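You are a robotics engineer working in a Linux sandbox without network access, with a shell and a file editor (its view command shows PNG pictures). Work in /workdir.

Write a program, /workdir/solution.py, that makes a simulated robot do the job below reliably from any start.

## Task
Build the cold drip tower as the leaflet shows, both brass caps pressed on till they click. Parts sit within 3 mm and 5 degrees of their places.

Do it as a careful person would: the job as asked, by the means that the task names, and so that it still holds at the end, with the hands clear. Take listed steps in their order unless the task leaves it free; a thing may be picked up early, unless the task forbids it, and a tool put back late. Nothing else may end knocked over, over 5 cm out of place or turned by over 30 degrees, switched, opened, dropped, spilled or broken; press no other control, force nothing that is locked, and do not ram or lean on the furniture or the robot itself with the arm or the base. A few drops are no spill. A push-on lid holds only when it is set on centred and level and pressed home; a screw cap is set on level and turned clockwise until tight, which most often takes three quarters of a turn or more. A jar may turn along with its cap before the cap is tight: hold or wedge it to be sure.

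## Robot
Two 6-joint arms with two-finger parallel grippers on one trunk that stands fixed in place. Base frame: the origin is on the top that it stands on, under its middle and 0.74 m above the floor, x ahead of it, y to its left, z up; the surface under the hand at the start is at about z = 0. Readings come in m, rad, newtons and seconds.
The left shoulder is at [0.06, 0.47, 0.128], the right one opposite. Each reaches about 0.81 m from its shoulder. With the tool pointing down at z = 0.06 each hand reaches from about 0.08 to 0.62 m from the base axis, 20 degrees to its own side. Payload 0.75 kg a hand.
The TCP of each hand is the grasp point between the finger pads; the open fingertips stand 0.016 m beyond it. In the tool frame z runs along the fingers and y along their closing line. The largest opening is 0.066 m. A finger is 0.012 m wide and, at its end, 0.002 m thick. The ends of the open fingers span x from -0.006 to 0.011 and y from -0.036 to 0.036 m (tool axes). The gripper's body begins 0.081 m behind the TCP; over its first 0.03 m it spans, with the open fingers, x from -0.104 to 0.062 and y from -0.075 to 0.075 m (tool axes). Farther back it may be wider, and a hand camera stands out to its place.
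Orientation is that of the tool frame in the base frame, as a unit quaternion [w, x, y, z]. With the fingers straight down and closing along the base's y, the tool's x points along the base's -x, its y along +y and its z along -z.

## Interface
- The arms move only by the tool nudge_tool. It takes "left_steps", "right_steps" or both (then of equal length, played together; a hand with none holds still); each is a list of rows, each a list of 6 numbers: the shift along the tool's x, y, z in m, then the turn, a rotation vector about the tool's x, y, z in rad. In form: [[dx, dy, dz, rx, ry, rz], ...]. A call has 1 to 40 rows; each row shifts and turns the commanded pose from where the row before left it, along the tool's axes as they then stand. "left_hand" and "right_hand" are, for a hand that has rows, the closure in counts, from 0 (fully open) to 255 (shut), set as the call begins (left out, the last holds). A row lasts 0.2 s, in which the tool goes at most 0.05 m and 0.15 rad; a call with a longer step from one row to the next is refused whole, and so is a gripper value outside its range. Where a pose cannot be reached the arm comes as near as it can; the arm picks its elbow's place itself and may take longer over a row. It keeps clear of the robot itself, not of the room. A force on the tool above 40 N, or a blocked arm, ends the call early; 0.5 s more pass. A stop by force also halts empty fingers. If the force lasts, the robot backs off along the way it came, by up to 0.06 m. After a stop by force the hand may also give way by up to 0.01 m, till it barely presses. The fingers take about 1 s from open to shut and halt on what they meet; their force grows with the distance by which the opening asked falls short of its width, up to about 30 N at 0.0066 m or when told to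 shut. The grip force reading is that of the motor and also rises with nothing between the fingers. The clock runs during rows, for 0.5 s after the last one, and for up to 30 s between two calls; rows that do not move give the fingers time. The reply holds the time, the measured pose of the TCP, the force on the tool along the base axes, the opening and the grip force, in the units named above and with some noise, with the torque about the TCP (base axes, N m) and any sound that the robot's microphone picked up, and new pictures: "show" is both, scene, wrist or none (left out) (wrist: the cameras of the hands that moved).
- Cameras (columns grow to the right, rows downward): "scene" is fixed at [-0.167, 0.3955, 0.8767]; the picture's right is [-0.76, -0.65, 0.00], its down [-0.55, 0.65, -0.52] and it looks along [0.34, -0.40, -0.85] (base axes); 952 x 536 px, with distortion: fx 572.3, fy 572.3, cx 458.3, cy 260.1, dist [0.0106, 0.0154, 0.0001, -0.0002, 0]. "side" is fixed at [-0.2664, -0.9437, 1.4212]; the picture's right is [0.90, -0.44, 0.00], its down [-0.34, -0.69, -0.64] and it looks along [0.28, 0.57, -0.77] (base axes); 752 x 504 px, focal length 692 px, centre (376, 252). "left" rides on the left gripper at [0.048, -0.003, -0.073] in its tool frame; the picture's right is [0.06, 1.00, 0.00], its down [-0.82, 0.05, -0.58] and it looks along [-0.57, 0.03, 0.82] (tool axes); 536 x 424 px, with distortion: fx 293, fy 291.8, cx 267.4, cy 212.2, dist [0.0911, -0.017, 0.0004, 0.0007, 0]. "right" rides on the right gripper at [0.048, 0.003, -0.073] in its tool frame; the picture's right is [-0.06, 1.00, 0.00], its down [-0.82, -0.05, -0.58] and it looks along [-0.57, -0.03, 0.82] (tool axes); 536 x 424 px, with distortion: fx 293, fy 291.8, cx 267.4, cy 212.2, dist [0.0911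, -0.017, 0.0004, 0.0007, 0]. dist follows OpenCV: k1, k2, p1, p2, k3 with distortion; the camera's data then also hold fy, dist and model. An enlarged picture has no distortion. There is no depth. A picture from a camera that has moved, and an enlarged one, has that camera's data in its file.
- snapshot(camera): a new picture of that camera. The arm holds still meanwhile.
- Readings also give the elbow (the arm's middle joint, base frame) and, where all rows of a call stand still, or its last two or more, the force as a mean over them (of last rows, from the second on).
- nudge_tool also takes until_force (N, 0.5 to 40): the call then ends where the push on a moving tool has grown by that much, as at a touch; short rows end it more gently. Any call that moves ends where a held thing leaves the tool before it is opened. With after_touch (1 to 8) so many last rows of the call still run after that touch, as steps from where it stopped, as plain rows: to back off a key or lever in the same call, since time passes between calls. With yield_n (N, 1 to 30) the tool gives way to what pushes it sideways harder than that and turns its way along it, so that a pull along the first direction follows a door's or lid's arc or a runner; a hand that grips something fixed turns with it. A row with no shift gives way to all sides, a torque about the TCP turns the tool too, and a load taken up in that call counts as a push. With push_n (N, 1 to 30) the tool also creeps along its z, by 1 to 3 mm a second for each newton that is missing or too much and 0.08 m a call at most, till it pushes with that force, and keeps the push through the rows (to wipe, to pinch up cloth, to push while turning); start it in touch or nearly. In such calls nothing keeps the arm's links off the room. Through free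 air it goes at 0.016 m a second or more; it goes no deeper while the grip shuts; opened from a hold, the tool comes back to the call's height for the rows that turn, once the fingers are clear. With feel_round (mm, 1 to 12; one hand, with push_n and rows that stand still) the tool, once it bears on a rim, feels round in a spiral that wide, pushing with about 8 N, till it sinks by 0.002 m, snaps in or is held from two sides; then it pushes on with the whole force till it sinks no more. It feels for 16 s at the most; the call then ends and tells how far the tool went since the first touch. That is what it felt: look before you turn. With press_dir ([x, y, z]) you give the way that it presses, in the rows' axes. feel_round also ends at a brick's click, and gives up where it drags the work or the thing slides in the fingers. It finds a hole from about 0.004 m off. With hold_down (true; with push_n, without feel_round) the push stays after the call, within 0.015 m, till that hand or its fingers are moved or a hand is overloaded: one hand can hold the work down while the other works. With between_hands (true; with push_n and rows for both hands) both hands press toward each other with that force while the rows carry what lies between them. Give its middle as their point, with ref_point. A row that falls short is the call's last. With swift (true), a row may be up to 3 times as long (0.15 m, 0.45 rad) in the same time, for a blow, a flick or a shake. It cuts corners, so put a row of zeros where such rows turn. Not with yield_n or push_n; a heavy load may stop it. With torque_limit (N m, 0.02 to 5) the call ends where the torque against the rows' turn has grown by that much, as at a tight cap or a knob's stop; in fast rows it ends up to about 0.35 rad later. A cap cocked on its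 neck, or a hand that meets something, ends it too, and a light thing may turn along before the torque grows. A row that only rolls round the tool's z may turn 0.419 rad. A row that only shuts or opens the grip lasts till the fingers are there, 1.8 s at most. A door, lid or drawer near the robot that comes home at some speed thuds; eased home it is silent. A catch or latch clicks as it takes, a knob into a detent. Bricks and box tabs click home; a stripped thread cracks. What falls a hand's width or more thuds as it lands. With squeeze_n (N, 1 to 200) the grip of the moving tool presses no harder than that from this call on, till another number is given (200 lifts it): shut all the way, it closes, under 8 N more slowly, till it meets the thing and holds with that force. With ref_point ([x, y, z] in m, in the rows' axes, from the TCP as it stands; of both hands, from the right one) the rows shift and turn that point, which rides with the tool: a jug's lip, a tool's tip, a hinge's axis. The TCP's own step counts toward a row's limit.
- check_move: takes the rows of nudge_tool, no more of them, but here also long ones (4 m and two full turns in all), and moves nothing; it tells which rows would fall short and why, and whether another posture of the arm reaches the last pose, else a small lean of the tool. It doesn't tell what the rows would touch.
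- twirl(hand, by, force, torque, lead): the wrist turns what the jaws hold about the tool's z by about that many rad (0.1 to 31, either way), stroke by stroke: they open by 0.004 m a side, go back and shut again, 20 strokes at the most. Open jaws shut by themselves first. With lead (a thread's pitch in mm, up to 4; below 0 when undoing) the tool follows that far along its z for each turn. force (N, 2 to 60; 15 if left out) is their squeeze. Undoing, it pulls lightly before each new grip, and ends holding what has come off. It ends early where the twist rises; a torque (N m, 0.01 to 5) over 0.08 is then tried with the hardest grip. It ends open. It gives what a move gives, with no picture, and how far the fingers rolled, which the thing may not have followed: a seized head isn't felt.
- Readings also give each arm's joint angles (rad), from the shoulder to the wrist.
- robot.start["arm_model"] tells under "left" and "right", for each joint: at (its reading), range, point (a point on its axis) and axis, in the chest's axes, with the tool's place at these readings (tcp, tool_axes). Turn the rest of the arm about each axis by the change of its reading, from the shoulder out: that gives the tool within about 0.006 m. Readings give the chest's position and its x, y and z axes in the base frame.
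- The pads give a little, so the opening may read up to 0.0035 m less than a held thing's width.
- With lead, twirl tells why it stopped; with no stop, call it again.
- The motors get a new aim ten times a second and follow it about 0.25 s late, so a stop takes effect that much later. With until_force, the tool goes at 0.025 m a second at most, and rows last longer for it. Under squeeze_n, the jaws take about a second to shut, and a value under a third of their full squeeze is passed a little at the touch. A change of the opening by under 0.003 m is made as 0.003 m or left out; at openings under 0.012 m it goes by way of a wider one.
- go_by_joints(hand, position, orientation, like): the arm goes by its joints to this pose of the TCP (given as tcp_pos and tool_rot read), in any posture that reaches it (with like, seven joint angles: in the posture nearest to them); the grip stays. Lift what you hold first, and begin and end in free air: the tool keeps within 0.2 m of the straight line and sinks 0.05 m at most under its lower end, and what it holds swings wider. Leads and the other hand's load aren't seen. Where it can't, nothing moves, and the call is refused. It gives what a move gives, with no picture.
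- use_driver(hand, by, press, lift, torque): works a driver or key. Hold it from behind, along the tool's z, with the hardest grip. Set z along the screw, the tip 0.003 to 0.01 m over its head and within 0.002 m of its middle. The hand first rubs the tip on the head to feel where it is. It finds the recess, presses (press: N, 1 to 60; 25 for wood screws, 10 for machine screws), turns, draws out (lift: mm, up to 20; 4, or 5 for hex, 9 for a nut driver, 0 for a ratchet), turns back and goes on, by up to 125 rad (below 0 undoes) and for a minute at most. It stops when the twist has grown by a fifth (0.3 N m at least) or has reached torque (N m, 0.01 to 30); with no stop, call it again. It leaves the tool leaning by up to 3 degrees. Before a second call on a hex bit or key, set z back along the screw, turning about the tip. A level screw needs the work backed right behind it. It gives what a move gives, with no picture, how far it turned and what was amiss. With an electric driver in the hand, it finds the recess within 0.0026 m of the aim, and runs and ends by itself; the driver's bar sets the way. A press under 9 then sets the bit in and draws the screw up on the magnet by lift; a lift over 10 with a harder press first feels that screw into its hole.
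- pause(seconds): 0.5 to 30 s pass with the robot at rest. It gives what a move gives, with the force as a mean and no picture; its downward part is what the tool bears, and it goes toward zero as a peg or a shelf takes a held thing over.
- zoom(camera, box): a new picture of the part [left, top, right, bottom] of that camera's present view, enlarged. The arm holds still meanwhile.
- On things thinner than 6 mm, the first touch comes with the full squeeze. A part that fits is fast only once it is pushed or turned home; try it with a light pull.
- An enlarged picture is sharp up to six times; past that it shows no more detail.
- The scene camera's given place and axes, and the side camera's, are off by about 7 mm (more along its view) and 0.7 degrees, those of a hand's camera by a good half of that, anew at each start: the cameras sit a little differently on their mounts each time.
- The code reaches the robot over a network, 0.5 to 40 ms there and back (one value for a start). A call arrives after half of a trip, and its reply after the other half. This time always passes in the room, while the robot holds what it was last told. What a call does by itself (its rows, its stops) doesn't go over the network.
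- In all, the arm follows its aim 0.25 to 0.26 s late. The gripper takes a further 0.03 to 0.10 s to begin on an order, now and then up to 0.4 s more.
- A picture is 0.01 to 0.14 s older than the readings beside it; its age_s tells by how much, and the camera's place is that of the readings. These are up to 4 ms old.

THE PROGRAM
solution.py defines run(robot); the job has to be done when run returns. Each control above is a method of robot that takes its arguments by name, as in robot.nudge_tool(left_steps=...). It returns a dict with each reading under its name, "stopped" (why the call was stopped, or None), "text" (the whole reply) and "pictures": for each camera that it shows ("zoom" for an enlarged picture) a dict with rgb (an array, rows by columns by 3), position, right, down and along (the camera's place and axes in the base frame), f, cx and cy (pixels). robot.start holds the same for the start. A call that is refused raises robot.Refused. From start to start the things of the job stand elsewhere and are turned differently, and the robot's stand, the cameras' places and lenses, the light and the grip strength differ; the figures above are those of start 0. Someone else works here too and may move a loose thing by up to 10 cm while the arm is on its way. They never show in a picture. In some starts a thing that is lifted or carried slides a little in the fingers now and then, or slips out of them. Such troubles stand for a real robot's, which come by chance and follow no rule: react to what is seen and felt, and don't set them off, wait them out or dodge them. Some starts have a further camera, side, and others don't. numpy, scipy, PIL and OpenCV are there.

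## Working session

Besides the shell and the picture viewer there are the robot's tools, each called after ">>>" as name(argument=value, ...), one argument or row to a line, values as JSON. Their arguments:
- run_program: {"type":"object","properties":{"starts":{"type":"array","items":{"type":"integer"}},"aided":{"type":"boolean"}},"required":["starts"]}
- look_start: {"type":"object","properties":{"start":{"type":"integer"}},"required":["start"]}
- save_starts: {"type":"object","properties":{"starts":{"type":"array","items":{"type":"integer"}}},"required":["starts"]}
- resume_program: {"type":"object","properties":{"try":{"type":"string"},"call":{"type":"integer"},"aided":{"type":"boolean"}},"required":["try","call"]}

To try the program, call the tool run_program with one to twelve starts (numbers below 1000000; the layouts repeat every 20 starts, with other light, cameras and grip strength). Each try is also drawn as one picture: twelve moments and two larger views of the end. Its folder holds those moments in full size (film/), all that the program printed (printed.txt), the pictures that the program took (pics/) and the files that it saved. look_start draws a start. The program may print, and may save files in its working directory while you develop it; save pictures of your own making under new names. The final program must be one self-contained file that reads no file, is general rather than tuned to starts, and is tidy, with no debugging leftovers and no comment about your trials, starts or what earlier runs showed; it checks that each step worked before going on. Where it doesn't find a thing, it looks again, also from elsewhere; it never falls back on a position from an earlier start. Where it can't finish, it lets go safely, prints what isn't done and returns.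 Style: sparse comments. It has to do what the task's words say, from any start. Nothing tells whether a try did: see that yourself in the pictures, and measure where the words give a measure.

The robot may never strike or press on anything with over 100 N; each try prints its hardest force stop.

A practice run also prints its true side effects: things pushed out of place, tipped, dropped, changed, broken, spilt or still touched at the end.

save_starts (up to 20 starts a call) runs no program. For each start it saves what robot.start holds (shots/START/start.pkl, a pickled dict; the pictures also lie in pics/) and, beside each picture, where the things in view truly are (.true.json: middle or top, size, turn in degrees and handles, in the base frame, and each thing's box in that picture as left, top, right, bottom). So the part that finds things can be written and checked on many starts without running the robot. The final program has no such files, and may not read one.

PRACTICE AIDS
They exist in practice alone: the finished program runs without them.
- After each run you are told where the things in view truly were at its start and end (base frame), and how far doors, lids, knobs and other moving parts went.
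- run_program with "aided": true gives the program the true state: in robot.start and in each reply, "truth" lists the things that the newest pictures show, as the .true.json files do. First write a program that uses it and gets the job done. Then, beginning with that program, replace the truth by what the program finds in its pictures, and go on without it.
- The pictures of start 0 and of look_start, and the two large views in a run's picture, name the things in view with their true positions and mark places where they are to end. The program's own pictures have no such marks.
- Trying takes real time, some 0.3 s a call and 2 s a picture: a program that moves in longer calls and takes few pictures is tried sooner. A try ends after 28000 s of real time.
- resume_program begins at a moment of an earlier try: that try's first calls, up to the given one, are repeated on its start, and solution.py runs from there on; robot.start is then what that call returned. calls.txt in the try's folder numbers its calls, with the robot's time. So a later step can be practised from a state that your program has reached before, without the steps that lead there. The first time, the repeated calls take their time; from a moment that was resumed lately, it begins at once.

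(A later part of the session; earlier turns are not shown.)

```bash
cd /workdir/dev; cat m1.py m2.py | head -c 29000
```

```text
"""Builds the cold drip tower with two arms, guided by the hand cameras."""
import functools
import itertools
import re

import cv2
import numpy as np
from scipy.sparse.csgraph import dijkstra
from scipy.spatial.transform import Rotation

MM = 1e-3
UP = np.array([0.0, 0.0, 1.0])
norm = np.linalg.norm


# Poses

def rot(v):
    return Rotation.from_rotvec(v).as_matrix()


def rotvec(R):
    return Rotation.from_matrix(R).as_rotvec()


def about(axis, angle):
    """Rotations about a coordinate axis, for an array of angles."""
    i, j = (axis + 1) % 3, (axis + 2) % 3
    R = np.zeros(np.shape(angle) + (3, 3))
    R[..., axis, axis] = 1
    R[..., i, i] = R[..., j, j] = np.cos(angle)
    R[..., j, i] = np.sin(angle)
    R[..., i, j] = -np.sin(angle)
    return R


def pose(p=(0, 0, 0), R=np.eye(3)):
    T = np.zeros(max(np.shape(p)[:-1], np.shape(R)[:-2], key=len) + (4, 4))
    T[..., :3, :3], T[..., :3, 3], T[..., 3, 3] = R, p, 1
    return T


def inv(T):
    R = np.swapaxes(T[..., :3, :3], -1, -2)
    return pose(-(R @ T[..., :3, 3:])[..., 0], R)


def apply(T, X):
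    if np.ndim(X) == 1:
        return T[..., :3, :3] @ X + T[..., :3, 3]
    return X @ np.swapaxes(T[..., :3, :3], -1, -2) + T[..., None, :3, 3]


def twist(v):
    v = np.asarray(v, float)
    return pose(v[..., :3], rot(v[..., 3:]))


def untwist(T):
    return np.concatenate([T[..., :3, 3], rotvec(T[..., :3, :3])], -1)


def adjoint(T):
    (x, y, z), R, A = T[:3, 3], T[:3, :3], np.zeros((6, 6))
    A[:3, :3] = A[3:, 3:] = R
    A[:3, 3:] = np.array([[0, -z, y], [z, 0, -x], [-y, x, 0]]) @ R
    return A


def shifted(T, d):
    return pose(T[..., :3, 3] + d, T[..., :3, :3])


def grid(*axes):
    return np.stack(np.meshgrid(*axes, indexing='ij'), -1).reshape(-1, len(axes))


def pointing(p, heading, tilt):
    """Tool pose with the fingers down, leaning towards the heading by tilt."""
    return pose(p, about(2, heading) @ about(1, np.pi - np.asarray(tilt)))


# Arm kinematics; side is -1 for the left arm and 1 for the right

SIDE = {'left': -1, 'right': 1}
UPPER, FORE, HAND = np.array([0.0596, 0, 0.3]), 0.3, 0.1997
AXES = (2, 1, 1, 2, 1, 2)


def shoulder(side):
    return np.array([0.06, -0.47 * side, 0.128])


def flange(side):
    return pose([0, 0, HAND], rot([0, -0.0008, 0.0008 * side]))


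def links(side, q):
    """Frames of the six joints and of the tool."""
    offsets = (shoulder(side), (0, 0, 0), UPPER, (0, 0, FORE), (0, 0, 0), (0, 0, 0))
    T, frames = np.eye(4), []
    for j, (axis, offset) in enumerate(zip(AXES, offsets)):
        T = T @ pose(offset, about(axis, q[..., j] * (side if axis == 2 else 1)))
        frames.append(T)
    return frames + [T @ flange(side)]


def forward(side, q):
    return links(side, q)[-1]


def inverse(side, T):
    """Joint angles for tool poses; NaN where they are out of reach."""
    T = T @ inv(flange(side))
    w = T[..., :3, 3] - shoulder(side)
    heading, a = np.arctan2(w[..., 1], w[..., 0]), norm(UPPER)
    c = ((w * w).sum(-1) - a * a - FORE ** 2) / (2 * a * FORE)
    bend, crook = np.arccos(np.where(abs(c) <= 1, c, np.nan)), np.arctan2(UPPER[0], UPPER[2])
    lift = np.arctan2(norm(w[..., :2], axis=-1), w[..., 2]) - np.arctan2(FORE * np.sin(bend), a + FORE * c) - crook
    M = np.swapaxes(about(2, heading) @ about(1, lift + bend + crook), -1, -2) @ T[..., :3, :3]
    return np.stack([side * heading, lift, bend + crook, side * np.arctan2(M[..., 1, 2], M[..., 0, 2]),
                     np.arccos(np.clip(M[..., 2, 2], -1, 1)), side * np.arctan2(M[..., 2, 1], -M[..., 2, 0])], -1)


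def jacobian(side, q):
    """Shift and turn of the tool, in base axes, for each joint."""
    frames = links(side, q)
    axes = np.array([F[:3, a] * (side if a == 2 else 1) for F, a in zip(frames, AXES)])
    levers = frames[-1][:3, 3] - np.array([F[:3, 3] for F in frames[:6]])
    return np.vstack([np.cross(axes, levers).T, axes.T])


def gap(A, B):
    """Shift and turn from pose A to pose B, in base axes."""
    return np.r_[B[:3, 3] - A[:3, 3], rotvec(B[:3, :3] @ A[:3, :3].T)]


def read_joints(hand, reply):
    """Joint angles that best agree with the rounded readings."""
    q = np.delete(np.array(reply[hand + '_joint angles']), 2)
    T = pose(reply[hand + '_tcp_pos'], Rotation.from_quat(np.roll(reply[hand + '_tool_rot'], -1)).as_matrix())
    w = np.repeat([12.0, 1.0], 3)
    J = jacobian(SIDE[hand], q) * w[:, None]
    return q + np.linalg.solve(J.T @ J + np.eye(6), J.T @ (gap(forward(SIDE[hand], q), T) * w))


# Shapes, given in mm from the middle of the underside

class Shape:
    """Turned and boxy solids with the edges that a camera sees of them."""

    def __init__(self, clear=False):
        self.clear = clear
        self.rings, self.walls, self.lines, self.rods, self.slabs = [], [], [], [], []
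        self.radius = self.height = 0

    def turned(self, profile, x=0, bore=0, floor=0, socket=0):
        profile, x, bore, floor = np.array(profile) * MM, x * MM, bore * MM, floor * MM
        self.rings += [(x, r, z) for r, z in profile]
        for (r0, z0), (r1, z1) in zip(profile, profile[1:]):
            if z1 > z0:
                self.rods.append((x, min(r0, r1), z0, z1, 1))
            if z1 > z0 + 3 * MM:
                self.walls.append((x, r0, z0, r1, z1))
        top = profile[-1, 1]
        self.rings += [(x, socket * MM, 0)] * bool(socket)
        if bore:
            self.rings += [(x, bore, floor), (x, bore, top)]
            self.rods.append((x, bore, floor, top, -1))
        self.radius, self.height = max(self.radius, abs(x) + profile[:, 0].max()), max(self.height, top)
        return self

    def slab(self, hx, hy, z0, z1, holes=()):
        hx, hy, z0, z1 = np.array([hx, hy, z0, z1]) * MM
        self.slabs.append((np.array([-hx, -hy, z0]), np.array([hx, hy, z1])))
        corners = [(hx, hy), (-hx, hy), (-hx, -hy), (hx, -hy)]
        for a, b in zip(corners, corners[1:] + corners[:1]):
            edges = [(a + (z0,), b + (z0,)), (a + (z1,), b + (z1,)), (a + (z0,), a + (z1,))]
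            self.lines += [e for e in edges if e not in self.lines]
        for x, r in np.array(holes).reshape(-1, 2) * MM:
            self.rings += [(x, r, z0), (x, r, z1)]
            self.rods.append((x, r, z0, z1, -1))
        self.radius, self.height = max(self.radius, np.hypot(hx, hy)), max(self.height, z1)
        return self

    @property
    def middle(self):
        return UP * self.height / 2

    @property
    def bulk(self):
        return np.hypot(self.radius, self.height / 2)

    def skin(self):
        """Points along the edges and walls, and up the axis."""
        points = [self.outline(np.array(eye), 6 * MM)[0] for eye in ([9, 0, 0], [0, 9, 0])]
        return np.concatenate(points + [np.linspace([0, 0, 0], self.middle, 5)])

    def outline(self, eye, step):
        """Points on the edges as seen from eye, their directions and the number of their edge."""
        segments = list(self.lines)
        for x, r0, z0, r1, z1 in self.walls:
            d, r = np.hypot(eye[0] - x, eye[1]), r0 + (r1 - r0) * (eye[2] - z0) / (z1 - z0)
            if abs(r) < 0.97 * d:
                for a in np.arctan2(eye[1], eye[0] - x) + np.array([1, -1]) * np.arccos(r / d):
                    c, s = np.cos(a), np.sin(a)
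                    segments.append(((x + r0 * c, r0 * s, z0), (x + r1 * c, r1 * s, z1)))
        rings, segments = np.reshape(self.rings, (-1, 3)), np.reshape(segments, (-1, 2, 3))
        spans = segments[:, 1] - segments[:, 0]
        counts = np.r_[np.maximum(2 * np.pi * rings[:, 1] // step, 6), norm(spans, axis=1) // step + 1].astype(int)
        edge = np.repeat(np.arange(len(counts)), counts)
        t = (np.arange(len(edge)) - (np.cumsum(counts) - counts)[edge] + 0.5) / counts[edge]
        curved = edge < len(rings)
        (x, r, z), a, k = rings[edge[curved]].T, 2 * np.pi * t[curved], edge[~curved] - len(rings)
        points = np.r_[np.c_[x + r * np.cos(a), r * np.sin(a), z], segments[k, 0] + t[~curved, None] * spans[k]]
        return points, np.r_[np.c_[-np.sin(a), np.cos(a), 0 * a], spans[k] / norm(spans[k], axis=1)[:, None]], edge

    def hides(self, eye, X):
        ray = np.where(abs(X - eye) < 1e-9, 1e-9, X - eye)
        inside, skin = np.zeros(len(X)), 0.15 * MM
        for low, high in self.slabs:
            a, b = (low + skin - eye) / ray, (high - skin - eye) / ray
            inside += np.maximum(0, np.maximum(a, b).min(1).clip(0, 1) - np.minimum(a, b).max(1).clip(0, 1))
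        if self.rods:
            x, r, z0, z1, sign = np.array(self.rods).T[..., None]
            flat = ray[:, 0] ** 2 + ray[:, 1] ** 2
            mid = -(ray[:, 0] * (eye[0] - x) + ray[:, 1] * eye[1]) / flat
            half = np.sqrt(np.maximum(0, mid ** 2 - ((eye[0] - x) ** 2 + eye[1] ** 2 - (r - sign * skin) ** 2) / flat))
            a, b = (z0 + sign * skin - eye[2]) / ray[:, 2], (z1 - sign * skin - eye[2]) / ray[:, 2]
            enter, leave = np.maximum(np.minimum(a, b), mid - half), np.minimum(np.maximum(a, b), mid + half)
            inside += (sign * np.maximum(0, leave.clip(0, 1) - enter.clip(0, 1))).sum(0)
        return inside * norm(ray, axis=1) > 0.4 * MM

    def distance(self, X):
        """Distance of points from the solid, with its holes filled."""
        d = np.full(X.shape[:-1], 1.0)
        for low, high in self.slabs:
            out = np.maximum(low - X, X - high)
            d = np.minimum(d, norm(np.maximum(out, 0), axis=-1) + np.minimum(out.max(-1), 0))
        for x, r, z0, z1, sign in self.rods:
            if sign > 0:
                a, b = np.hypot(X[..., 0] - x, X[..., 1]) - r, np.maximum(z0 - X[..., 2], X[..., 2] - z1)
                d = np.minimum(d, np.hypot(np.maximum(a, 0), np.maximum(b, 0)) + np.minimum(np.maximum(a, b), 0))
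        return d


def pin(z, length):
    return [(4, z), (4, z + length - 1.8), (2.2, z + length)]


def lid(radius, plug, hole):
    return Shape().turned([(plug, 0), (plug, 6), (radius, 6), (radius, 12.5), (radius - 1.5, 14)], bore=hole)


SHAPES = {
    'base': Shape().slab(100, 50, 0, 14).slab(100, 50, 14, 20, [(0, 28.75)])
                   .turned(pin(20, 13), 72).turned(pin(20, 13), -72),
    'deck': Shape().slab(88, 28, 0, 10, [(0, 18.7), (72, 4.6), (-72, 4.6)]),
    'dark post': Shape().turned([(11, 0), (11, 84)] + pin(84, 23), socket=4.6),
    'pale post': Shape().turned([(11, 0), (11, 70)] + pin(70, 23), socket=4.6),
    'white lid': lid(23, 18, 7),
    'black lid': lid(24, 20.5, 5.5),
    'blue lid': lid(29, 25, 8),
    'cap': Shape().turned([(10, 0), (10, 16), (5, 22)], socket=4.6),
    'plunger': Shape().turned([(20.5, 0), (20.5, 3)] + pin(3, 51)),
    'needle': Shape().turned([(3.5, 0), (3.5, 8), (12, 8), (12, 12), (3, 12), (3, 68), (6.5, 68), (6.5, 80.2), (4.7, 82)]),
    'carafe': Shape(True).turned([(28, 0), (28, 42), (22, 53), (22, 60)]),
    'chamber': Shape().turned([(18, 0), (18, 12), (24, 12), (24, 54)]),
    'glass': Shape(True).turned([(18, 0), (18, 12), (21, 12), (29, 22), (29, 60)]),
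    'board': Shape().slab(134, 125, 0, 10),
    'ring': Shape().turned([(12, 0), (12, 10)]),
    'leaflet': Shape().slab(148.5, 210, 0, 1),
}
OPEN = 66 * MM
BODY = np.array([(x, y, -98, 23) for x in (-12, 12) for y in (-56, -28, 0, 28, 56)]
                + [(-82, 0, -104, 29), (-50, 0, -112, 23), (42, 0, -92, 24), (0, 0, -135, 40), (0, 0, -170, 40)]) * MM


def finger(opening, sign, back):
    """Corners of a finger's cross sections, at these distances behind its tip."""
    back = np.array(back)[:, None, None]
    corners = np.array([[8.5, 1.9, 16], [8.5, 0, 16], [-1.4, 0, 16], [-1.4, 1.9, 16]]) * MM + [0, opening / 2, 0]
    flare = np.array([[0.2, 0.44, 0], [0.2, 0.1, 0], [-0.37, 0.1, 0], [-0.37, 0.44, 0]])
    return (corners + np.minimum(back, 0.065) * flare - back * UP) * [1, sign, 1]


def arm_balls(frames):
    """Middles and radii of balls that cover an arm and the body of its hand."""
    shoulder_at, elbow, wrist = [frames[j][..., None, :3, 3] for j in (1, 2, 4)]
    t = np.linspace(0, 1, 7)[:, None]
    middles = [apply(frames[-1], BODY[:, :3]), wrist + t * (elbow - wrist), elbow + t[1:3] * (shoulder_at - elbow)]
    return np.concatenate(middles, -2), np.r_[BODY[:, 3], np.full(9, 0.042)]


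def finger_edges(opening):
    shape = Shape()
    for sign in (1, -1):
        tip, near, far = finger(opening, sign, [0, 2 * MM, 48 * MM])
        shape.lines += [(near[0], far[0]), (near[2], far[2]), (tip[1], tip[2])]
    shape.radius = 0.1
    return shape


def mount(side):
    axes = np.c_[[-0.06 * side, 1, 0.001], [-0.817, -0.049 * side, -0.575], [-0.574, -0.035 * side, 0.818]]
    return pose([0.048, 0.003 * side, -0.073], Rotation.from_matrix(axes).as_matrix())


# Pictures

OPPONENT = np.array([[0.33, 0.34, 0.33], [1.5, -1.5, 0], [0.5, 0.5, -1]], np.float32)
DIRECTIONS = 8
# Brightness, redness and blueness against the table top: mean and spread
TINTS = {
    'table': ([0.05, -0.005, -0.02], [0.3, 0.013, 0.04]), 'board': ([-0.21, 0.055, -0.02], [0.3, 0.017, 0.055]),
    'base': ([-0.55, 0.23, 0.03], [0.35, 0.04, 0.08]), 'deck': ([-0.7, 0.24, 0.01], [0.3, 0.035, 0.07]),
    'dark post': ([-1.28, 0.12, -0.03], [0.3, 0.05, 0.11]), 'pale post': ([-0.85, 0.035, -0.19], [0.35, 0.03, 0.11]),
    'white lid': ([0.35, 0.01, 0.16], [0.17, 0.015, 0.03]), 'black lid': ([-0.75, 0.02, 0.33], [0.35, 0.02, 0.06]),
    'blue lid': ([-0.37, -0.12, 0.56], [0.5, 0.08, 0.13]), 'plunger': ([-0.1, 0.03, 0.23], [0.55, 0.02, 0.07]),
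    'cap': ([-1.05, -0.13, -0.72], [0.45, 0.1, 0.25]), 'needle': ([-1.0, -0.12, -0.7], [0.55, 0.09, 0.27]),
    'carafe': ([-0.33, 0.01, 0.1], [0.18, 0.024, 0.055]), 'chamber': ([-0.74, 0.09, -0.24], [0.2, 0.03, 0.12]),
    'glass': ([-0.31, -0.09, 0.19], [0.23, 0.045, 0.08]),
}


class View:
    """A hand camera's picture, with the stance of both arms when it was taken."""

    def __init__(self, hand, picture, stance):
        self.hand, self.stance = hand, stance
        self.f, self.centre = picture['f'], np.array([picture['cx'], picture['cy']])
        self.rgb = np.ascontiguousarray(picture['rgb'])
        self.size = np.array(self.rgb.shape[1::-1])
        whole = np.ones(self.rgb.shape[:2], np.uint8)
        if 'dist' in picture:
            K, square = [np.array([[self.f, 0, picture['cx']], [0, fy, picture['cy']], [0, 0, 1]])
                         for fy in (picture['fy'], self.f)]
            maps = cv2.initUndistortRectifyMap(K, np.array(picture['dist'], float), None, square,
                                               tuple(self.size), cv2.CV_32FC1)
            self.rgb, whole = cv2.remap(self.rgb, *maps, cv2.INTER_CUBIC), cv2.remap(whole, *maps, cv2.INTER_NEAREST)
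        self.whole = cv2.erode(whole, np.ones((9, 9), np.uint8), borderType=cv2.BORDER_CONSTANT, borderValue=0) > 0
        self.free, self.depth = self.whole, self.whole * np.uint8(255)
        image = cv2.GaussianBlur(self.rgb.astype(np.float32), (0, 0), 0.8) @ OPPONENT.T
        self.slope = (4 * np.dstack([cv2.Sobel(image, -1, 1, 0), cv2.Sobel(image, -1, 0, 1)])).astype(np.int16)
        self.light = (cv2.GaussianBlur(image[..., 0], (0, 0), 3) / 1.2 + 20).astype(np.uint8)
        self.evidence = self.tint = None

    def project(self, X):
        return X[..., :2] / np.maximum(X[..., 2:], 5 * MM) * self.f + self.centre

    def index(self, u, step=1):
        i = (u + 0.5).astype(np.int32)
        return i[..., 1].clip(0, self.size[1] - 1) // step, i[..., 0].clip(0, self.size[0] - 1) // step

    def blank(self, solids):
        """Notes how near the robot is in each pixel, given points of its convex pieces in camera axes."""
        depth = np.full(self.whole.shape, 255, np.uint8)
        for corners in sorted((c[c[:, 2] > 8 * MM] for c in solids), key=lambda c: -c[:, 2].sum() / (len(c) + 1e-9)):
            if len(corners) > 2:
                hull = cv2.convexHull(self.project(corners).round().astype(np.int32))
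                cv2.fillConvexPoly(depth, hull, min(int(corners[:, 2].mean() / (4 * MM)), 254))
        self.depth = cv2.erode(depth, np.ones((9, 9), np.uint8)) * self.whole
        self.free = self.depth == 255

    def likeness(self, kind, white):
        """How much more each pixel has this kind's colour than that of the wood; half size."""
        if self.tint is None:
            small = cv2.resize(self.rgb, tuple((self.size + 1) // 2), interpolation=cv2.INTER_AREA)
            mix = np.array([[1 / 3, 1 / 3, 1 / 3], [1, -1.4, 0.4], [-0.05, -1.05, 0.95]])
            self.tint = (np.log(small / white + 0.06) @ mix.T).astype(np.float32)
        density = {}
        for name in {kind, 'table', 'board'}:
            mean, sd = np.float32(TINTS[name])
            density[name] = (1 + ((self.tint - mean) ** 2) @ sd ** -2 / 6) ** -4.5
        return density[kind] / (sum(density.values()) + 0.01)

    def peaks(self, u, n, reach):
        """Offsets and strengths of the three clearest edges across each outline point."""
        s, t = np.arange(-reach - 0.5, reach + 0.6, 0.5), n[:, ::-1] * [1, -1]
        line = u[:, None] + s[:, None] * n[:, None]
        g = sum(cv2.remap(self.slope, (line + k * t[:, None]).astype(np.float32), None, cv2.INTER_LINEAR) / 96
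                for k in (-1.5, 0, 1.5))
        across, along = [norm(g[..., :3] * d[:, None, :1] + g[..., 3:] * d[:, None, 1:], axis=-1) for d in (n, t)]
        a, b, c = across[:, :-2], across[:, 1:-1], across[:, 2:]
        peak = (b > a) & (b >= c)
        offset = s[1:-1] + peak * 0.25 * (a - c) / np.minimum(a - 2 * b + c, -1e-6)
        strength = peak * np.maximum(b - 1.5 * along[:, 1:-1], 0) / self.light[self.index(u)][:, None]
        best = np.argsort(-strength, axis=1)[:, :3]
        return np.take_along_axis(offset, best, 1), np.take_along_axis(strength, best, 1)

    def edge_maps(self):
        """How much an edge of each direction stands out near each pixel: roughly and closely."""
        if self.evidence is None:
            g = self.slope.astype(np.float32)
            xx, xy, yy = [cv2.GaussianBlur((a * b).sum(-1), (0, 0), 0.8) / (32.0 * self.light) ** 2
                          for a, b in ((g[..., :3], g[..., :3]), (g[..., :3], g[..., 3:]), (g[..., 3:], g[..., 3:]))]
            rough, close, half = [], [], tuple((self.size + 1) // 2)
            for angle in np.arange(DIRECTIONS) * 2 * np.pi / DIRECTIONS:
                lean = (xx - yy) / 2 * np.float32(np.cos(angle)) + xy * np.float32(np.sin(angle))
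                e = np.maximum(np.sqrt(abs((xx + yy) / 2 + lean)) - np.sqrt(abs((xx + yy) / 2 - lean)), 0)
                e = self.whole * e / (e + 0.03)
                small = cv2.resize(e, half, interpolation=cv2.INTER_AREA)
                wide = cv2.GaussianBlur(cv2.dilate(small, np.ones((3, 3), np.uint8)), (0, 0), 1.2)
                rough.append(wide - cv2.blur(wide, (15, 15)))
                close.append(e - cv2.resize(cv2.blur(small, (9, 9)), tuple(self.size)))
            self.evidence = [(127 * np.array(m)).astype(np.int8) for m in (rough, close)]
        return self.evidence


class Sight:
    """The outline of a thing as one view should show it."""

    def __init__(self, view, camera, thing, scene, spacing=5):
        self.view, self.thing, self.camera, self.pose = view, thing, camera, scene[thing]
        shape, seen = thing.shape, inv(camera) @ self.pose
        eye, middle = inv(seen)[:3, 3], apply(seen, shape.middle)
        self.range = norm(middle)
        X, D, edge = shape.outline(eye, spacing * max(self.range, 0.06) / view.f)
        Xc = apply(seen, X)
        pixel = view.index(view.project(Xc))
        keep = view.depth[pixel] * (4 * MM) > Xc[:, 2] + 12 * MM
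        if thing.parent == view.hand:
            between = abs(apply(thing.origin, X)[:, 1]) < view.stance[view.hand].opening / 2 + MM
            keep |= view.whole[pixel] & between
        keep &= Xc[:, 2] > 0.02
        for other, T in scene.items():
            if keep.any() and not other.shape.clear and other.kind != 'fingers':
                c = apply(inv(camera) @ T, other.shape.middle)
                t = np.clip(c @ middle / self.range ** 2, 0, 1)
                if norm(c - t * middle) < other.shape.bulk + shape.bulk:
                    back = inv(T)
                    keep[keep] = ~other.shape.hides(apply(back, camera[:3, 3]), apply(back @ self.pose, X[keep]))
        self.X, self.edge, Xc = X[keep], edge[keep], Xc[keep]
        self.u = view.project(Xc)
        t = view.project(Xc + 1e-4 * D[keep] @ seen[:3, :3].T) - self.u
        self.n = t[:, ::-1] * [-1, 1] / (norm(t, axis=1, keepdims=True) + 1e-12)
        g = np.c_[self.n, -(self.n * Xc[:, :2]).sum(1) / Xc[:, 2]] / Xc[:, 2:] * view.f @ seen[:3, :3]
        self.J = np.c_[g, np.cross(self.X, g)]
        self.A, self.support = np.eye(6), 0

    def measure(self, reach):
        self.offsets, strength = self.view.peaks(self.u, self.n, reach)
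        self.weights = strength ** 2 / (strength ** 2 + 0.025 ** 2)

    def pull(self, moved, blur):
        """Normal equations for the thing's twist. Each edge may be off as a whole."""
        error = self.offsets - (self.J @ moved)[:, None]
        p = self.weights * np.exp(-0.5 * (error / blur) ** 2)
        self.support = p.max(1).mean()
        p = p / (p.sum(1, keepdims=True) + 0.15) / (0.3 + 0.5 * blur ** 2)
        A = np.c_[self.J, (p * error).sum(1) / (p.sum(1) + 1e-9)]
        weighted, edges = A * p.sum(1)[:, None], self.edge == np.unique(self.edge)[:, None]
        sums, bias = edges @ weighted, 0.25 ** 2 + (0.15 * MM * self.view.f / self.range) ** 2
        N = A.T @ weighted - sums.T @ (sums / (edges @ p.sum(1) + 1 / bias)[:, None])
        return N[:6, :6], N[:6, 6]

    def rate(self, moves, level, count):
        """Mean edge evidence along the outline, for each of these twists of the thing."""
        k = np.linspace(0, len(self.X) - 1, min(count, len(self.X))).astype(int)
        direction = np.round(np.arctan2(*self.n[k].T[::-1]) * DIRECTIONS / np.pi).astype(int) % DIRECTIONS
        rows, columns = self.view.index(self.moved(moves, self.X[k]), 2 - level)
        return self.view.edge_maps()[level][direction, rows, columns].mean(1) / 127

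    def moved(self, moves, X):
        M = inv(self.camera) @ self.pose @ twist(moves)
        return self.view.project(apply(M.astype(np.float32), X.astype(np.float32)))


def search(sights, P, rng, tries=200, rounds=4, rate=Sight.rate):
    """The change of the unknowns, within P, that lays the outlines on the pictures best, and its rating."""
    if not sights:
        return np.zeros(len(P)), 0
    weights = np.sqrt([len(s.X) for s in sights])
    weights, count = weights / weights.sum(), int(np.clip(300 / len(sights), 30, 120))
    G = np.vstack([np.linalg.qr(s.J, 'r') @ s.A * np.sqrt(w / len(s.X)) for w, s in zip(weights, sights)])
    values, vectors = np.linalg.eigh(G @ P @ G.T)
    pixels = np.sqrt(np.maximum(values[-9:], 1e-3))
    basis = P @ G.T @ vectors[:, -9:] / pixels
    z = rng.normal(size=(2 * tries, len(pixels))) * rng.uniform(0.3, 1.3, (2 * tries, 1))
    z[0] = 0
    for k in range(rounds):
        rating = weights @ [rate(s, z @ (s.A @ basis).T, int(k >= rounds / 2), count) for s in sights]
        order = np.argsort(0.002 * (z ** 2).sum(1) - rating)
        top = z[order[:max(24 >> k, 4)]]
        z = top[np.arange(tries) % len(top)]
        stride = 0.4 * (1 + pixels[-1] * 0.7 ** k) ** rng.uniform(size=(tries, 1))
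        z[len(top):] += (rng.normal(size=z.shape) / np.hypot(2, pixels / stride))[len(top):]
    return basis @ top[0], rating[order[0]]


# What is known of the arms and the things, as one Gaussian

class Thing:
    """Its pose is a small twist away from origin, on its parent: a thing, a hand's name or None."""

    def __init__(self, kind, shape=None):
        self.kind, self.shape = kind, shape or SHAPES[kind]
        self.parent, self.origin = None, np.eye(4)


class Stance:
    def __init__(self, q, opening, key):
        self.q, self.opening, self.key = q, opening, key


def spread(shift, turn):
    return np.diag(np.r_[np.broadcast_to(shift, 3) * MM, np.radians(np.broadcast_to(turn, 3))] ** 2)


LOCAL = spread(0.4, 0.07)
STAGES = (5, 2.2), (3, 1.2), (2, 0.8)


class Belief:
    def __init__(self):
        self.span, self.things = {}, []
        self.x, self.prior, self.P = np.zeros(0), np.zeros(0), np.zeros((0, 0))
        self.rng = np.random.default_rng(0)
        for hand in SIDE:
            sd = np.tile(np.repeat([0.7 * MM, 0.0012], 3), (6, 1))
            sd[0] = np.repeat([4 * MM, 0.007], 3)
            sd[range(6), np.add(AXES, 3)] = [0.01, 0.01, 0.01, 0.04, 0.04, 0.04]
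            self.put((hand, 'links'), np.diag(np.r_[sd.ravel(), 0.008, 0.008, 0.008] ** 2))
            self.put((hand, 'mount'), spread([3, 3, 5], 0.3))
            self.put(hand, LOCAL)

    def put(self, key, cov):
        """Adds a group of unknowns, or begins anew with it."""
        if key not in self.span:
            self.span[key] = np.arange(len(cov)) + len(self.x)
            self.x, self.prior, self.P = [np.pad(a, (0, len(cov))) for a in (self.x, self.prior, self.P)]
        i = self.span[key]
        self.x[i] = self.prior[i] = self.P[i] = self.P[:, i] = 0
        self.P[np.ix_(i, i)] = cov

    def drop(self, key):
        keep = np.ones(len(self.x), bool)
        keep[self.span.pop(key)] = False
        self.x, self.prior, self.P = self.x[keep], self.prior[keep], self.P[np.ix_(keep, keep)]
        self.span = {k: np.cumsum(keep)[i] - 1 for k, i in self.span.items()}

    def loosen(self, key, cov, keep=1.0):
        i = self.span[key]
        self.x[i] *= keep
        self.prior[i] *= keep
        self.P[i] *= keep
        self.P[:, i] *= keep
        self.P[np.ix_(i, i)] += cov

    def set(self, thing, origin, cov, parent=None):
        thing.origin, thing.parent = origin, parent
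        self.put(thing, cov)
        if thing not in self.things:
            self.things.append(thing)

    def forget(self, thing):
        self.things.remove(thing)
        self.drop(thing)

    def corrected(self, key, T, W):
        T, W = T @ twist(self.x[self.span[key]]), W.copy()
        W[:, self.span[key]] = adjoint(T)
        return T, W

    def chain(self, hand, q):
        """True frames of the joints and the tool at these readings, and the loads that bend the links."""
        side, x = SIDE[hand], self.x[self.span[hand, 'links']]
        ideal, errors = links(side, q), twist(x[:36].reshape(6, 6))
        T, frames, loads = np.eye(4), [], []
        for j, axis in enumerate(AXES):
            step = inv(ideal[j - 1]) @ ideal[j] if j else ideal[0]
            frames.append(T @ pose(step[..., :3, 3]) @ errors[j])
            T = frames[j] @ pose(R=step[..., :3, :3])
            if j in (2, 3, 4):
                lever, hinge = ideal[5 if j > 2 else 2][..., :3, 2], ideal[j][..., :3, axis]
                loads.append(lever[..., 0] * hinge[..., 1] - lever[..., 1] * hinge[..., 0])
                T = T @ pose(R=about(axis, x[34 + j] * loads[-1]))
        return frames + [T @ flange(side)], loads

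    def tool(self, hand, q):
        return self.chain(hand, q)[0][-1] @ twist(self.x[self.span[hand]])

    def solve(self, hand, T):
        """The readings at which the tool truly has these poses."""
        side, x = SIDE[hand], self.x[self.span[hand, 'links']]
        offsets = x[:36].reshape(6, 6)[range(6), np.add(AXES, 3)] * np.where(np.equal(AXES, 2), side, 1)
        q = inverse(side, T) - offsets
        for _ in range(3):
            q = inverse(side, forward(side, q + offsets) @ inv(self.tool(hand, q)) @ T) - offsets
        return q

    def posed(self, hand, stance):
        """True pose of the tool, and how it moves with each unknown."""
        (frames, loads), i = self.chain(hand, stance.q), self.span[hand, 'links']
        W = np.zeros((6, len(self.x)))
        W[:, i[:36]] = np.hstack([adjoint(T) for T in frames[:6]])
        W[:, i[36:]] = W[:, i[[6 * j + 3 + AXES[j] for j in (2, 3, 4)]]] * loads
        return self.corrected(stance.key, frames[-1], W)

    def frames(self, view):
        """Poses of the view's camera and of all things at its time, each with its derivatives."""
        found = {hand: self.posed(hand, s) for hand, s in view.stance.items()}
        found[None] = np.eye(4), np.zeros((6, len(self.x)))
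        for thing in sorted(self.things, key=lambda t: isinstance(t.parent, Thing)):
            T, W = found[thing.parent]
            found[thing] = self.corrected(thing, T @ thing.origin, W)
        T, W = found[view.hand]
        return self.corrected((view.hand, 'mount'), T @ mount(SIDE[view.hand]), W), found

    def where(self, thing):
        """Pose of a thing in the base frame, or in the tool's if it is held."""
        T = thing.origin @ twist(self.x[self.span[thing]])
        return self.where(thing.parent) @ T if isinstance(thing.parent, Thing) else T

    def cover(self, view):
        camera, solids = self.frames(view)[0][0], []
     
```

```bash
cd /workdir/dev; cat m1.py m2.py | tail -c +29001; cat m3.py
```

```text
   ball = apply(pose(R=about(2, np.arange(8) * np.pi / 4)), np.array([1.0, 0, 0]))
        for hand, stance in view.stance.items():
            frames = [inv(camera) @ T for T in self.chain(hand, stance.q)[0]]
            for sign in (1, -1):
                cuts = apply(frames[-1], finger(stance.opening, sign, np.linspace(0, 0.1, 11)))
                solids += list(np.concatenate([cuts[:-1], cuts[1:]], 1))
            if hand != view.hand:
                solids += [middle + 1.15 * radius * ball for middle, radius in zip(*arm_balls(frames))]
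        view.blank(solids)

    def sights(self, views, things, spacing=5, least=12):
        result = []
        for view in views:
            (camera, W), found = self.frames(view)
            scene = {thing: found[thing][0] for thing in self.things}
            for thing in things:
                c = apply(inv(camera) @ scene[thing], thing.shape.middle)
                margin = view.size / 2 + view.f * thing.shape.bulk / max(c[2] - thing.shape.bulk, 0.01)
                if norm(c) < 0.65 and (abs(view.project(c) - view.size / 2) < margin).all():
                    sight = Sight(view, camera, thing, scene, spacing)
                    sight.A = adjoint(inv(sight.pose)) @ (found[thing][1] - W)
                    result += [sight] * (len(sight.X) >= least)
        return result

    def shake(self, sights, P, **effort):
        move, rating = search(sights, P, self.rng, **effort)
        self.x = self.x + move
        return rating

    def fit(self, views, things, stages=STAGES):
        """Fits everything to the edges in these views; returns the covariance and the sights."""
        P, sights = self.P, []
        for reach, blur in stages:
            sights, start = self.sights(views, things), self.x
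            for sight in sights:
                sight.measure(reach)
            for _ in range(3 * bool(sights)):
                pulls = [s.pull(s.A @ (self.x - start), blur) for s in sights]
                trust = np.clip([(s.support - 0.15) / 0.15 for s in sights], 0, 1)
                A = np.vstack([s.A for s in sights])
                H = A.T @ np.vstack([w * N @ s.A for w, s, (N, _) in zip(trust, sights, pulls)])
                g = A.T @ np.concatenate([w * b for w, (_, b) in zip(trust, pulls)])
                P = np.linalg.solve(np.eye(len(g)) + self.P @ H, self.P)
                self.x = self.prior + P @ (g + H @ (self.x - self.prior))
        return (P + P.T) / 2, sights

    def accept(self, P):
        self.prior, self.P = self.x.copy(), P


# Finding the things

CLEARNESS = {'carafe': 0.12, 'pale post': 0.18, 'board': 0.17, 'base': 0.17, 'deck': 0.22, 'glass': 0.22,
             'dark post': 0.24, 'chamber': 0.26, 'needle': 0.29}
CELL = 6 * MM
FIELD = np.arange(0.0, 0.56, CELL), np.arange(-0.6, 0.6, CELL), np.array([6, 16, 28, 42, 58, 76, 96]) * MM


def rests(shape):
    """The ways in which a shape may rest, with its middle over the origin."""
    if shape.slabs:
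        turns = list(about(2, np.arange(12) * np.pi / 12))
    else:
        turns = [np.eye(3), about(0, np.pi)]
        if shape.height > shape.radius:
            turns += list(about(2, np.arange(10) * np.pi / 5) @ about(1, np.pi / 2))
    poses = [pose(-R @ shape.middle, R) for R in turns]
    return [shifted(T, UP * (5 * MM - apply(T, shape.skin)[:, 2].min())) for T in poses]


def votes(shape, maps, voxels):
    """For each way to rest, how well the colours fit the shape at each place on the table."""
    total = sum(likeness[pixel] * weight for likeness, (pixel, weight) in zip(maps, voxels))
    volume = (total / (sum(weight for _, weight in voxels) + 0.3)).reshape([len(axis) for axis in FIELD])
    near = np.arange(-np.ceil(shape.bulk / CELL) - 3, np.ceil(shape.bulk / CELL) + 4) * CELL
    heat = []
    for T in rests(shape):
        d = shape.distance(apply(inv(T), grid(near, near, FIELD[2]))).reshape(len(near), len(near), -1)
        inside, around = d < 3 * MM, (d > 8 * MM) & (d < 20 * MM) & (d < 3 * MM).any((0, 1))
        kernel = (inside / inside.sum() - 0.7 * around / around.sum()).astype(np.float32)
        heat.append(sum(cv2.filter2D(volume[..., k], -1, kernel[..., k], borderType=cv2.BORDER_CONSTANT)
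                        for k in np.flatnonzero(inside.any((0, 1)))))
    return np.array(heat)


class World(Belief):
    def __init__(self):
        super().__init__()
        self.white = {}

    def calibrate(self, hand, views):
        """Takes the table's colour and the camera's place on the hand from its own pictures."""
        first = views[0]
        rgb = np.sort([view.rgb for view in views], axis=0)[-3]
        still = View(hand, dict(rgb=rgb, f=first.f, cx=first.centre[0], cy=first.centre[1]), first.stance)
        still.whole, still.depth = first.whole, first.depth
        fingers = Thing('fingers', finger_edges(first.stance[hand].opening))
        self.set(fingers, np.eye(4), spread(0.05, 0.05), hand)
        self.shake(self.sights([still], [fingers]), self.P, tries=1500, rounds=6)
        self.accept(self.fit([still], [fingers])[0])
        self.forget(fingers)
        for view in views:
            self.cover(view)
        pixels = np.concatenate([view.rgb[::6, ::6][view.free[::6, ::6]] for view in views]).astype(float)
        pixels = pixels[np.argsort(pixels.sum(1))]
        self.white[hand] = np.median(pixels[len(pixels) // 2:len(pixels) * 9 // 10], axis=0)

    def register(self, base, views):
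        """Finds the base and the arms' errors together, first by colour and then by edges."""
        spots = grid(np.arange(-120, 121, 16), np.arange(-72, 73, 16), [20]) * MM
        inside = (abs(spots[:, :2]) < [0.1, 0.05]).all(1) & (norm(spots[:, :2], axis=1) > 0.027)
        weights = np.where(inside, 1 / inside.sum(), -1 / (~inside).sum())
        maps = {v: cv2.GaussianBlur((v.likeness('base', self.white[v.hand]) - 0.5) * v.free[::2, ::2], (0, 0), 2)
                for v in views}

        def patch(sight, moves, *_):
            return maps[sight.view][sight.view.index(sight.moved(moves, spots), 2)] @ weights

        found = []
        for yaw in (0, np.pi / 2):
            self.x = self.prior.copy()
            self.set(base, pose([0.27, 0, 0], about(2, yaw)), spread([70, 70, 0], [0, 0, 35]))
            rating = self.shake(self.sights(views, [base], 12, 5), self.P, tries=400, rounds=8, rate=patch)
            found.append((rating, self.x.copy(), self.where(base)))
        _, self.x, T = max(found, key=lambda f: f[0])
        self.set(base, T, spread([20, 20, 0], [0, 0, 8]))
        self.shake(self.sights(views, [base], 12, 5), self.P / 4, rounds=6, rate=patch)
        self.shake(self.sights(views, [base]), self.P / 16, tries=300, rounds=6)
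        P, sights = self.fit(views, [base], ((8, 3.5),) + STAGES)
        if len(sights) < 4 or np.percentile([s.support for s in sights], 25) < 0.45:
            self.x = self.prior.copy()
            return False
        self.accept(P)
        return True

    def voxels(self, views):
        points, result = grid(*FIELD).astype(np.float32), []
        for view in views:
            X = apply(inv(self.frames(view)[0][0]).astype(np.float32), points)
            u = view.project(X)
            weight = (view.free[view.index(u)] & (X[:, 2] > 0.03)) / (1 + ((X * X).sum(1) / 0.1) ** 2)
            result.append((tuple(i.astype(np.int16) for i in view.index(u, 2)), weight))
        return result

    def match(self, thing, T, stages, cov, rounds=2, **effort):
        """Refines a guess at a thing's pose by its edges, with the rest held; rates it by edges and colour."""
        for k in range(rounds):
            sights = [Sight(view, camera, thing, {**scene, thing: T}) for view, camera, scene, _ in stages]
            sights = sorted((s for s in sights if len(s.X) >= 10), key=lambda s: -len(s.X))[:7]
            move, rating = search(sights, cov / 6 ** k, self.rng, **effort)
            T = T @ twist(move)
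        inner, colours = apply(T, 0.88 * thing.shape.skin + 0.12 * thing.shape.middle), [[0]]
        for view, camera, _, likeness in stages:
            u = view.project(apply(inv(camera), inner))
            colours.append(likeness[view.index(u[view.free[view.index(u)]], 2)])
        rating *= np.concatenate(colours).mean() * (0.8 if T[2, 2] < -0.7 else 1) * (len(sights) > 1)
        return rating / CLEARNESS.get(thing.kind, 0.33), T

    def air(self, thing, T):
        """Distance of the thing from the nearest other one or the table; below zero where it reaches in."""
        gaps = [apply(T, thing.shape.skin)[:, 2].min()]
        for other in self.things:
            if other.parent not in SIDE and other is not thing:
                between = inv(self.where(other)) @ T
                gaps += [other.shape.distance(apply(between, thing.shape.skin)).min(),
                         thing.shape.distance(apply(inv(between), other.shape.skin)).min()]
        return min(gaps)

    def find(self, thing, views, voxels):
        """Looks for a thing all over the table; returns how well it was seen, about 1 for well."""
        shape, maps = thing.shape, [view.likeness(thing.kind, self.white[view.hand]) for view in views]
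        stages = [(view, camera, {t: found[t][0] for t in self.things}, likeness)
                  for view, likeness in zip(views, maps) for (camera, _), found in [self.frames(view)]]
        heat = votes(shape, maps, voxels)
        cells = grid(*FIELD[:2], [0]).reshape(*heat.shape[1:], 3)
        for other in self.things:
            if other.kind in (thing.kind, 'leaflet'):
                heat[:, other.shape.distance(apply(inv(self.where(other)), cells + UP * 0.02)) < 15 * MM] = 0
        cov, best = spread([6, 6, 5], [3, 3, 8] if shape.slabs else [12, 12, 0]), (0, None)
        flip = pose(2 * shape.middle, about(0, np.pi))
        for _ in range(5):
            spot = cells[np.unravel_index(heat.max(0).argmax(), heat.shape[1:])]
            close = norm(cells - spot, axis=-1) < 0.6 * shape.bulk + CELL
            nearest = sorted(stages, key=lambda s: norm(s[1][:3, 3] - spot))
            nearest = [s for s in nearest if s[0].whole[s[0].index(s[0].project(apply(inv(s[1]), spot)))]][:9]
            ranks = heat[:, close].max(1)
            guesses = [self.match(thing, shifted(T, cells[close][k]), nearest[:6], cov, 1, tries=100)
                       for T, rank, k in zip(rests(shape), ranks, heat[:, close].argmax(1))
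                       if rank > max(0.7 * ranks.max(), 0.05)]
            guesses = [T for _, T in sorted(guesses, key=lambda g: -g[0])[:2]]
            for T in guesses + [T @ flip for T in guesses[:not shape.slabs]]:
                rating, T = self.match(thing, T, nearest, cov / 2, 3)
                rating *= np.interp(abs(self.air(thing, T)), [3 * MM, 10 * MM], [1, 0])
                best = max(best, (rating, T), key=lambda b: b[0])
            if best[0] > 0.75:
                break
            heat[:, close] = 0
        if best[0] < 0.45:
            return 0
        self.set(thing, best[1], spread([3, 3, 3], [4, 4, 2 if shape.slabs else 0]))
        return best[0]
```

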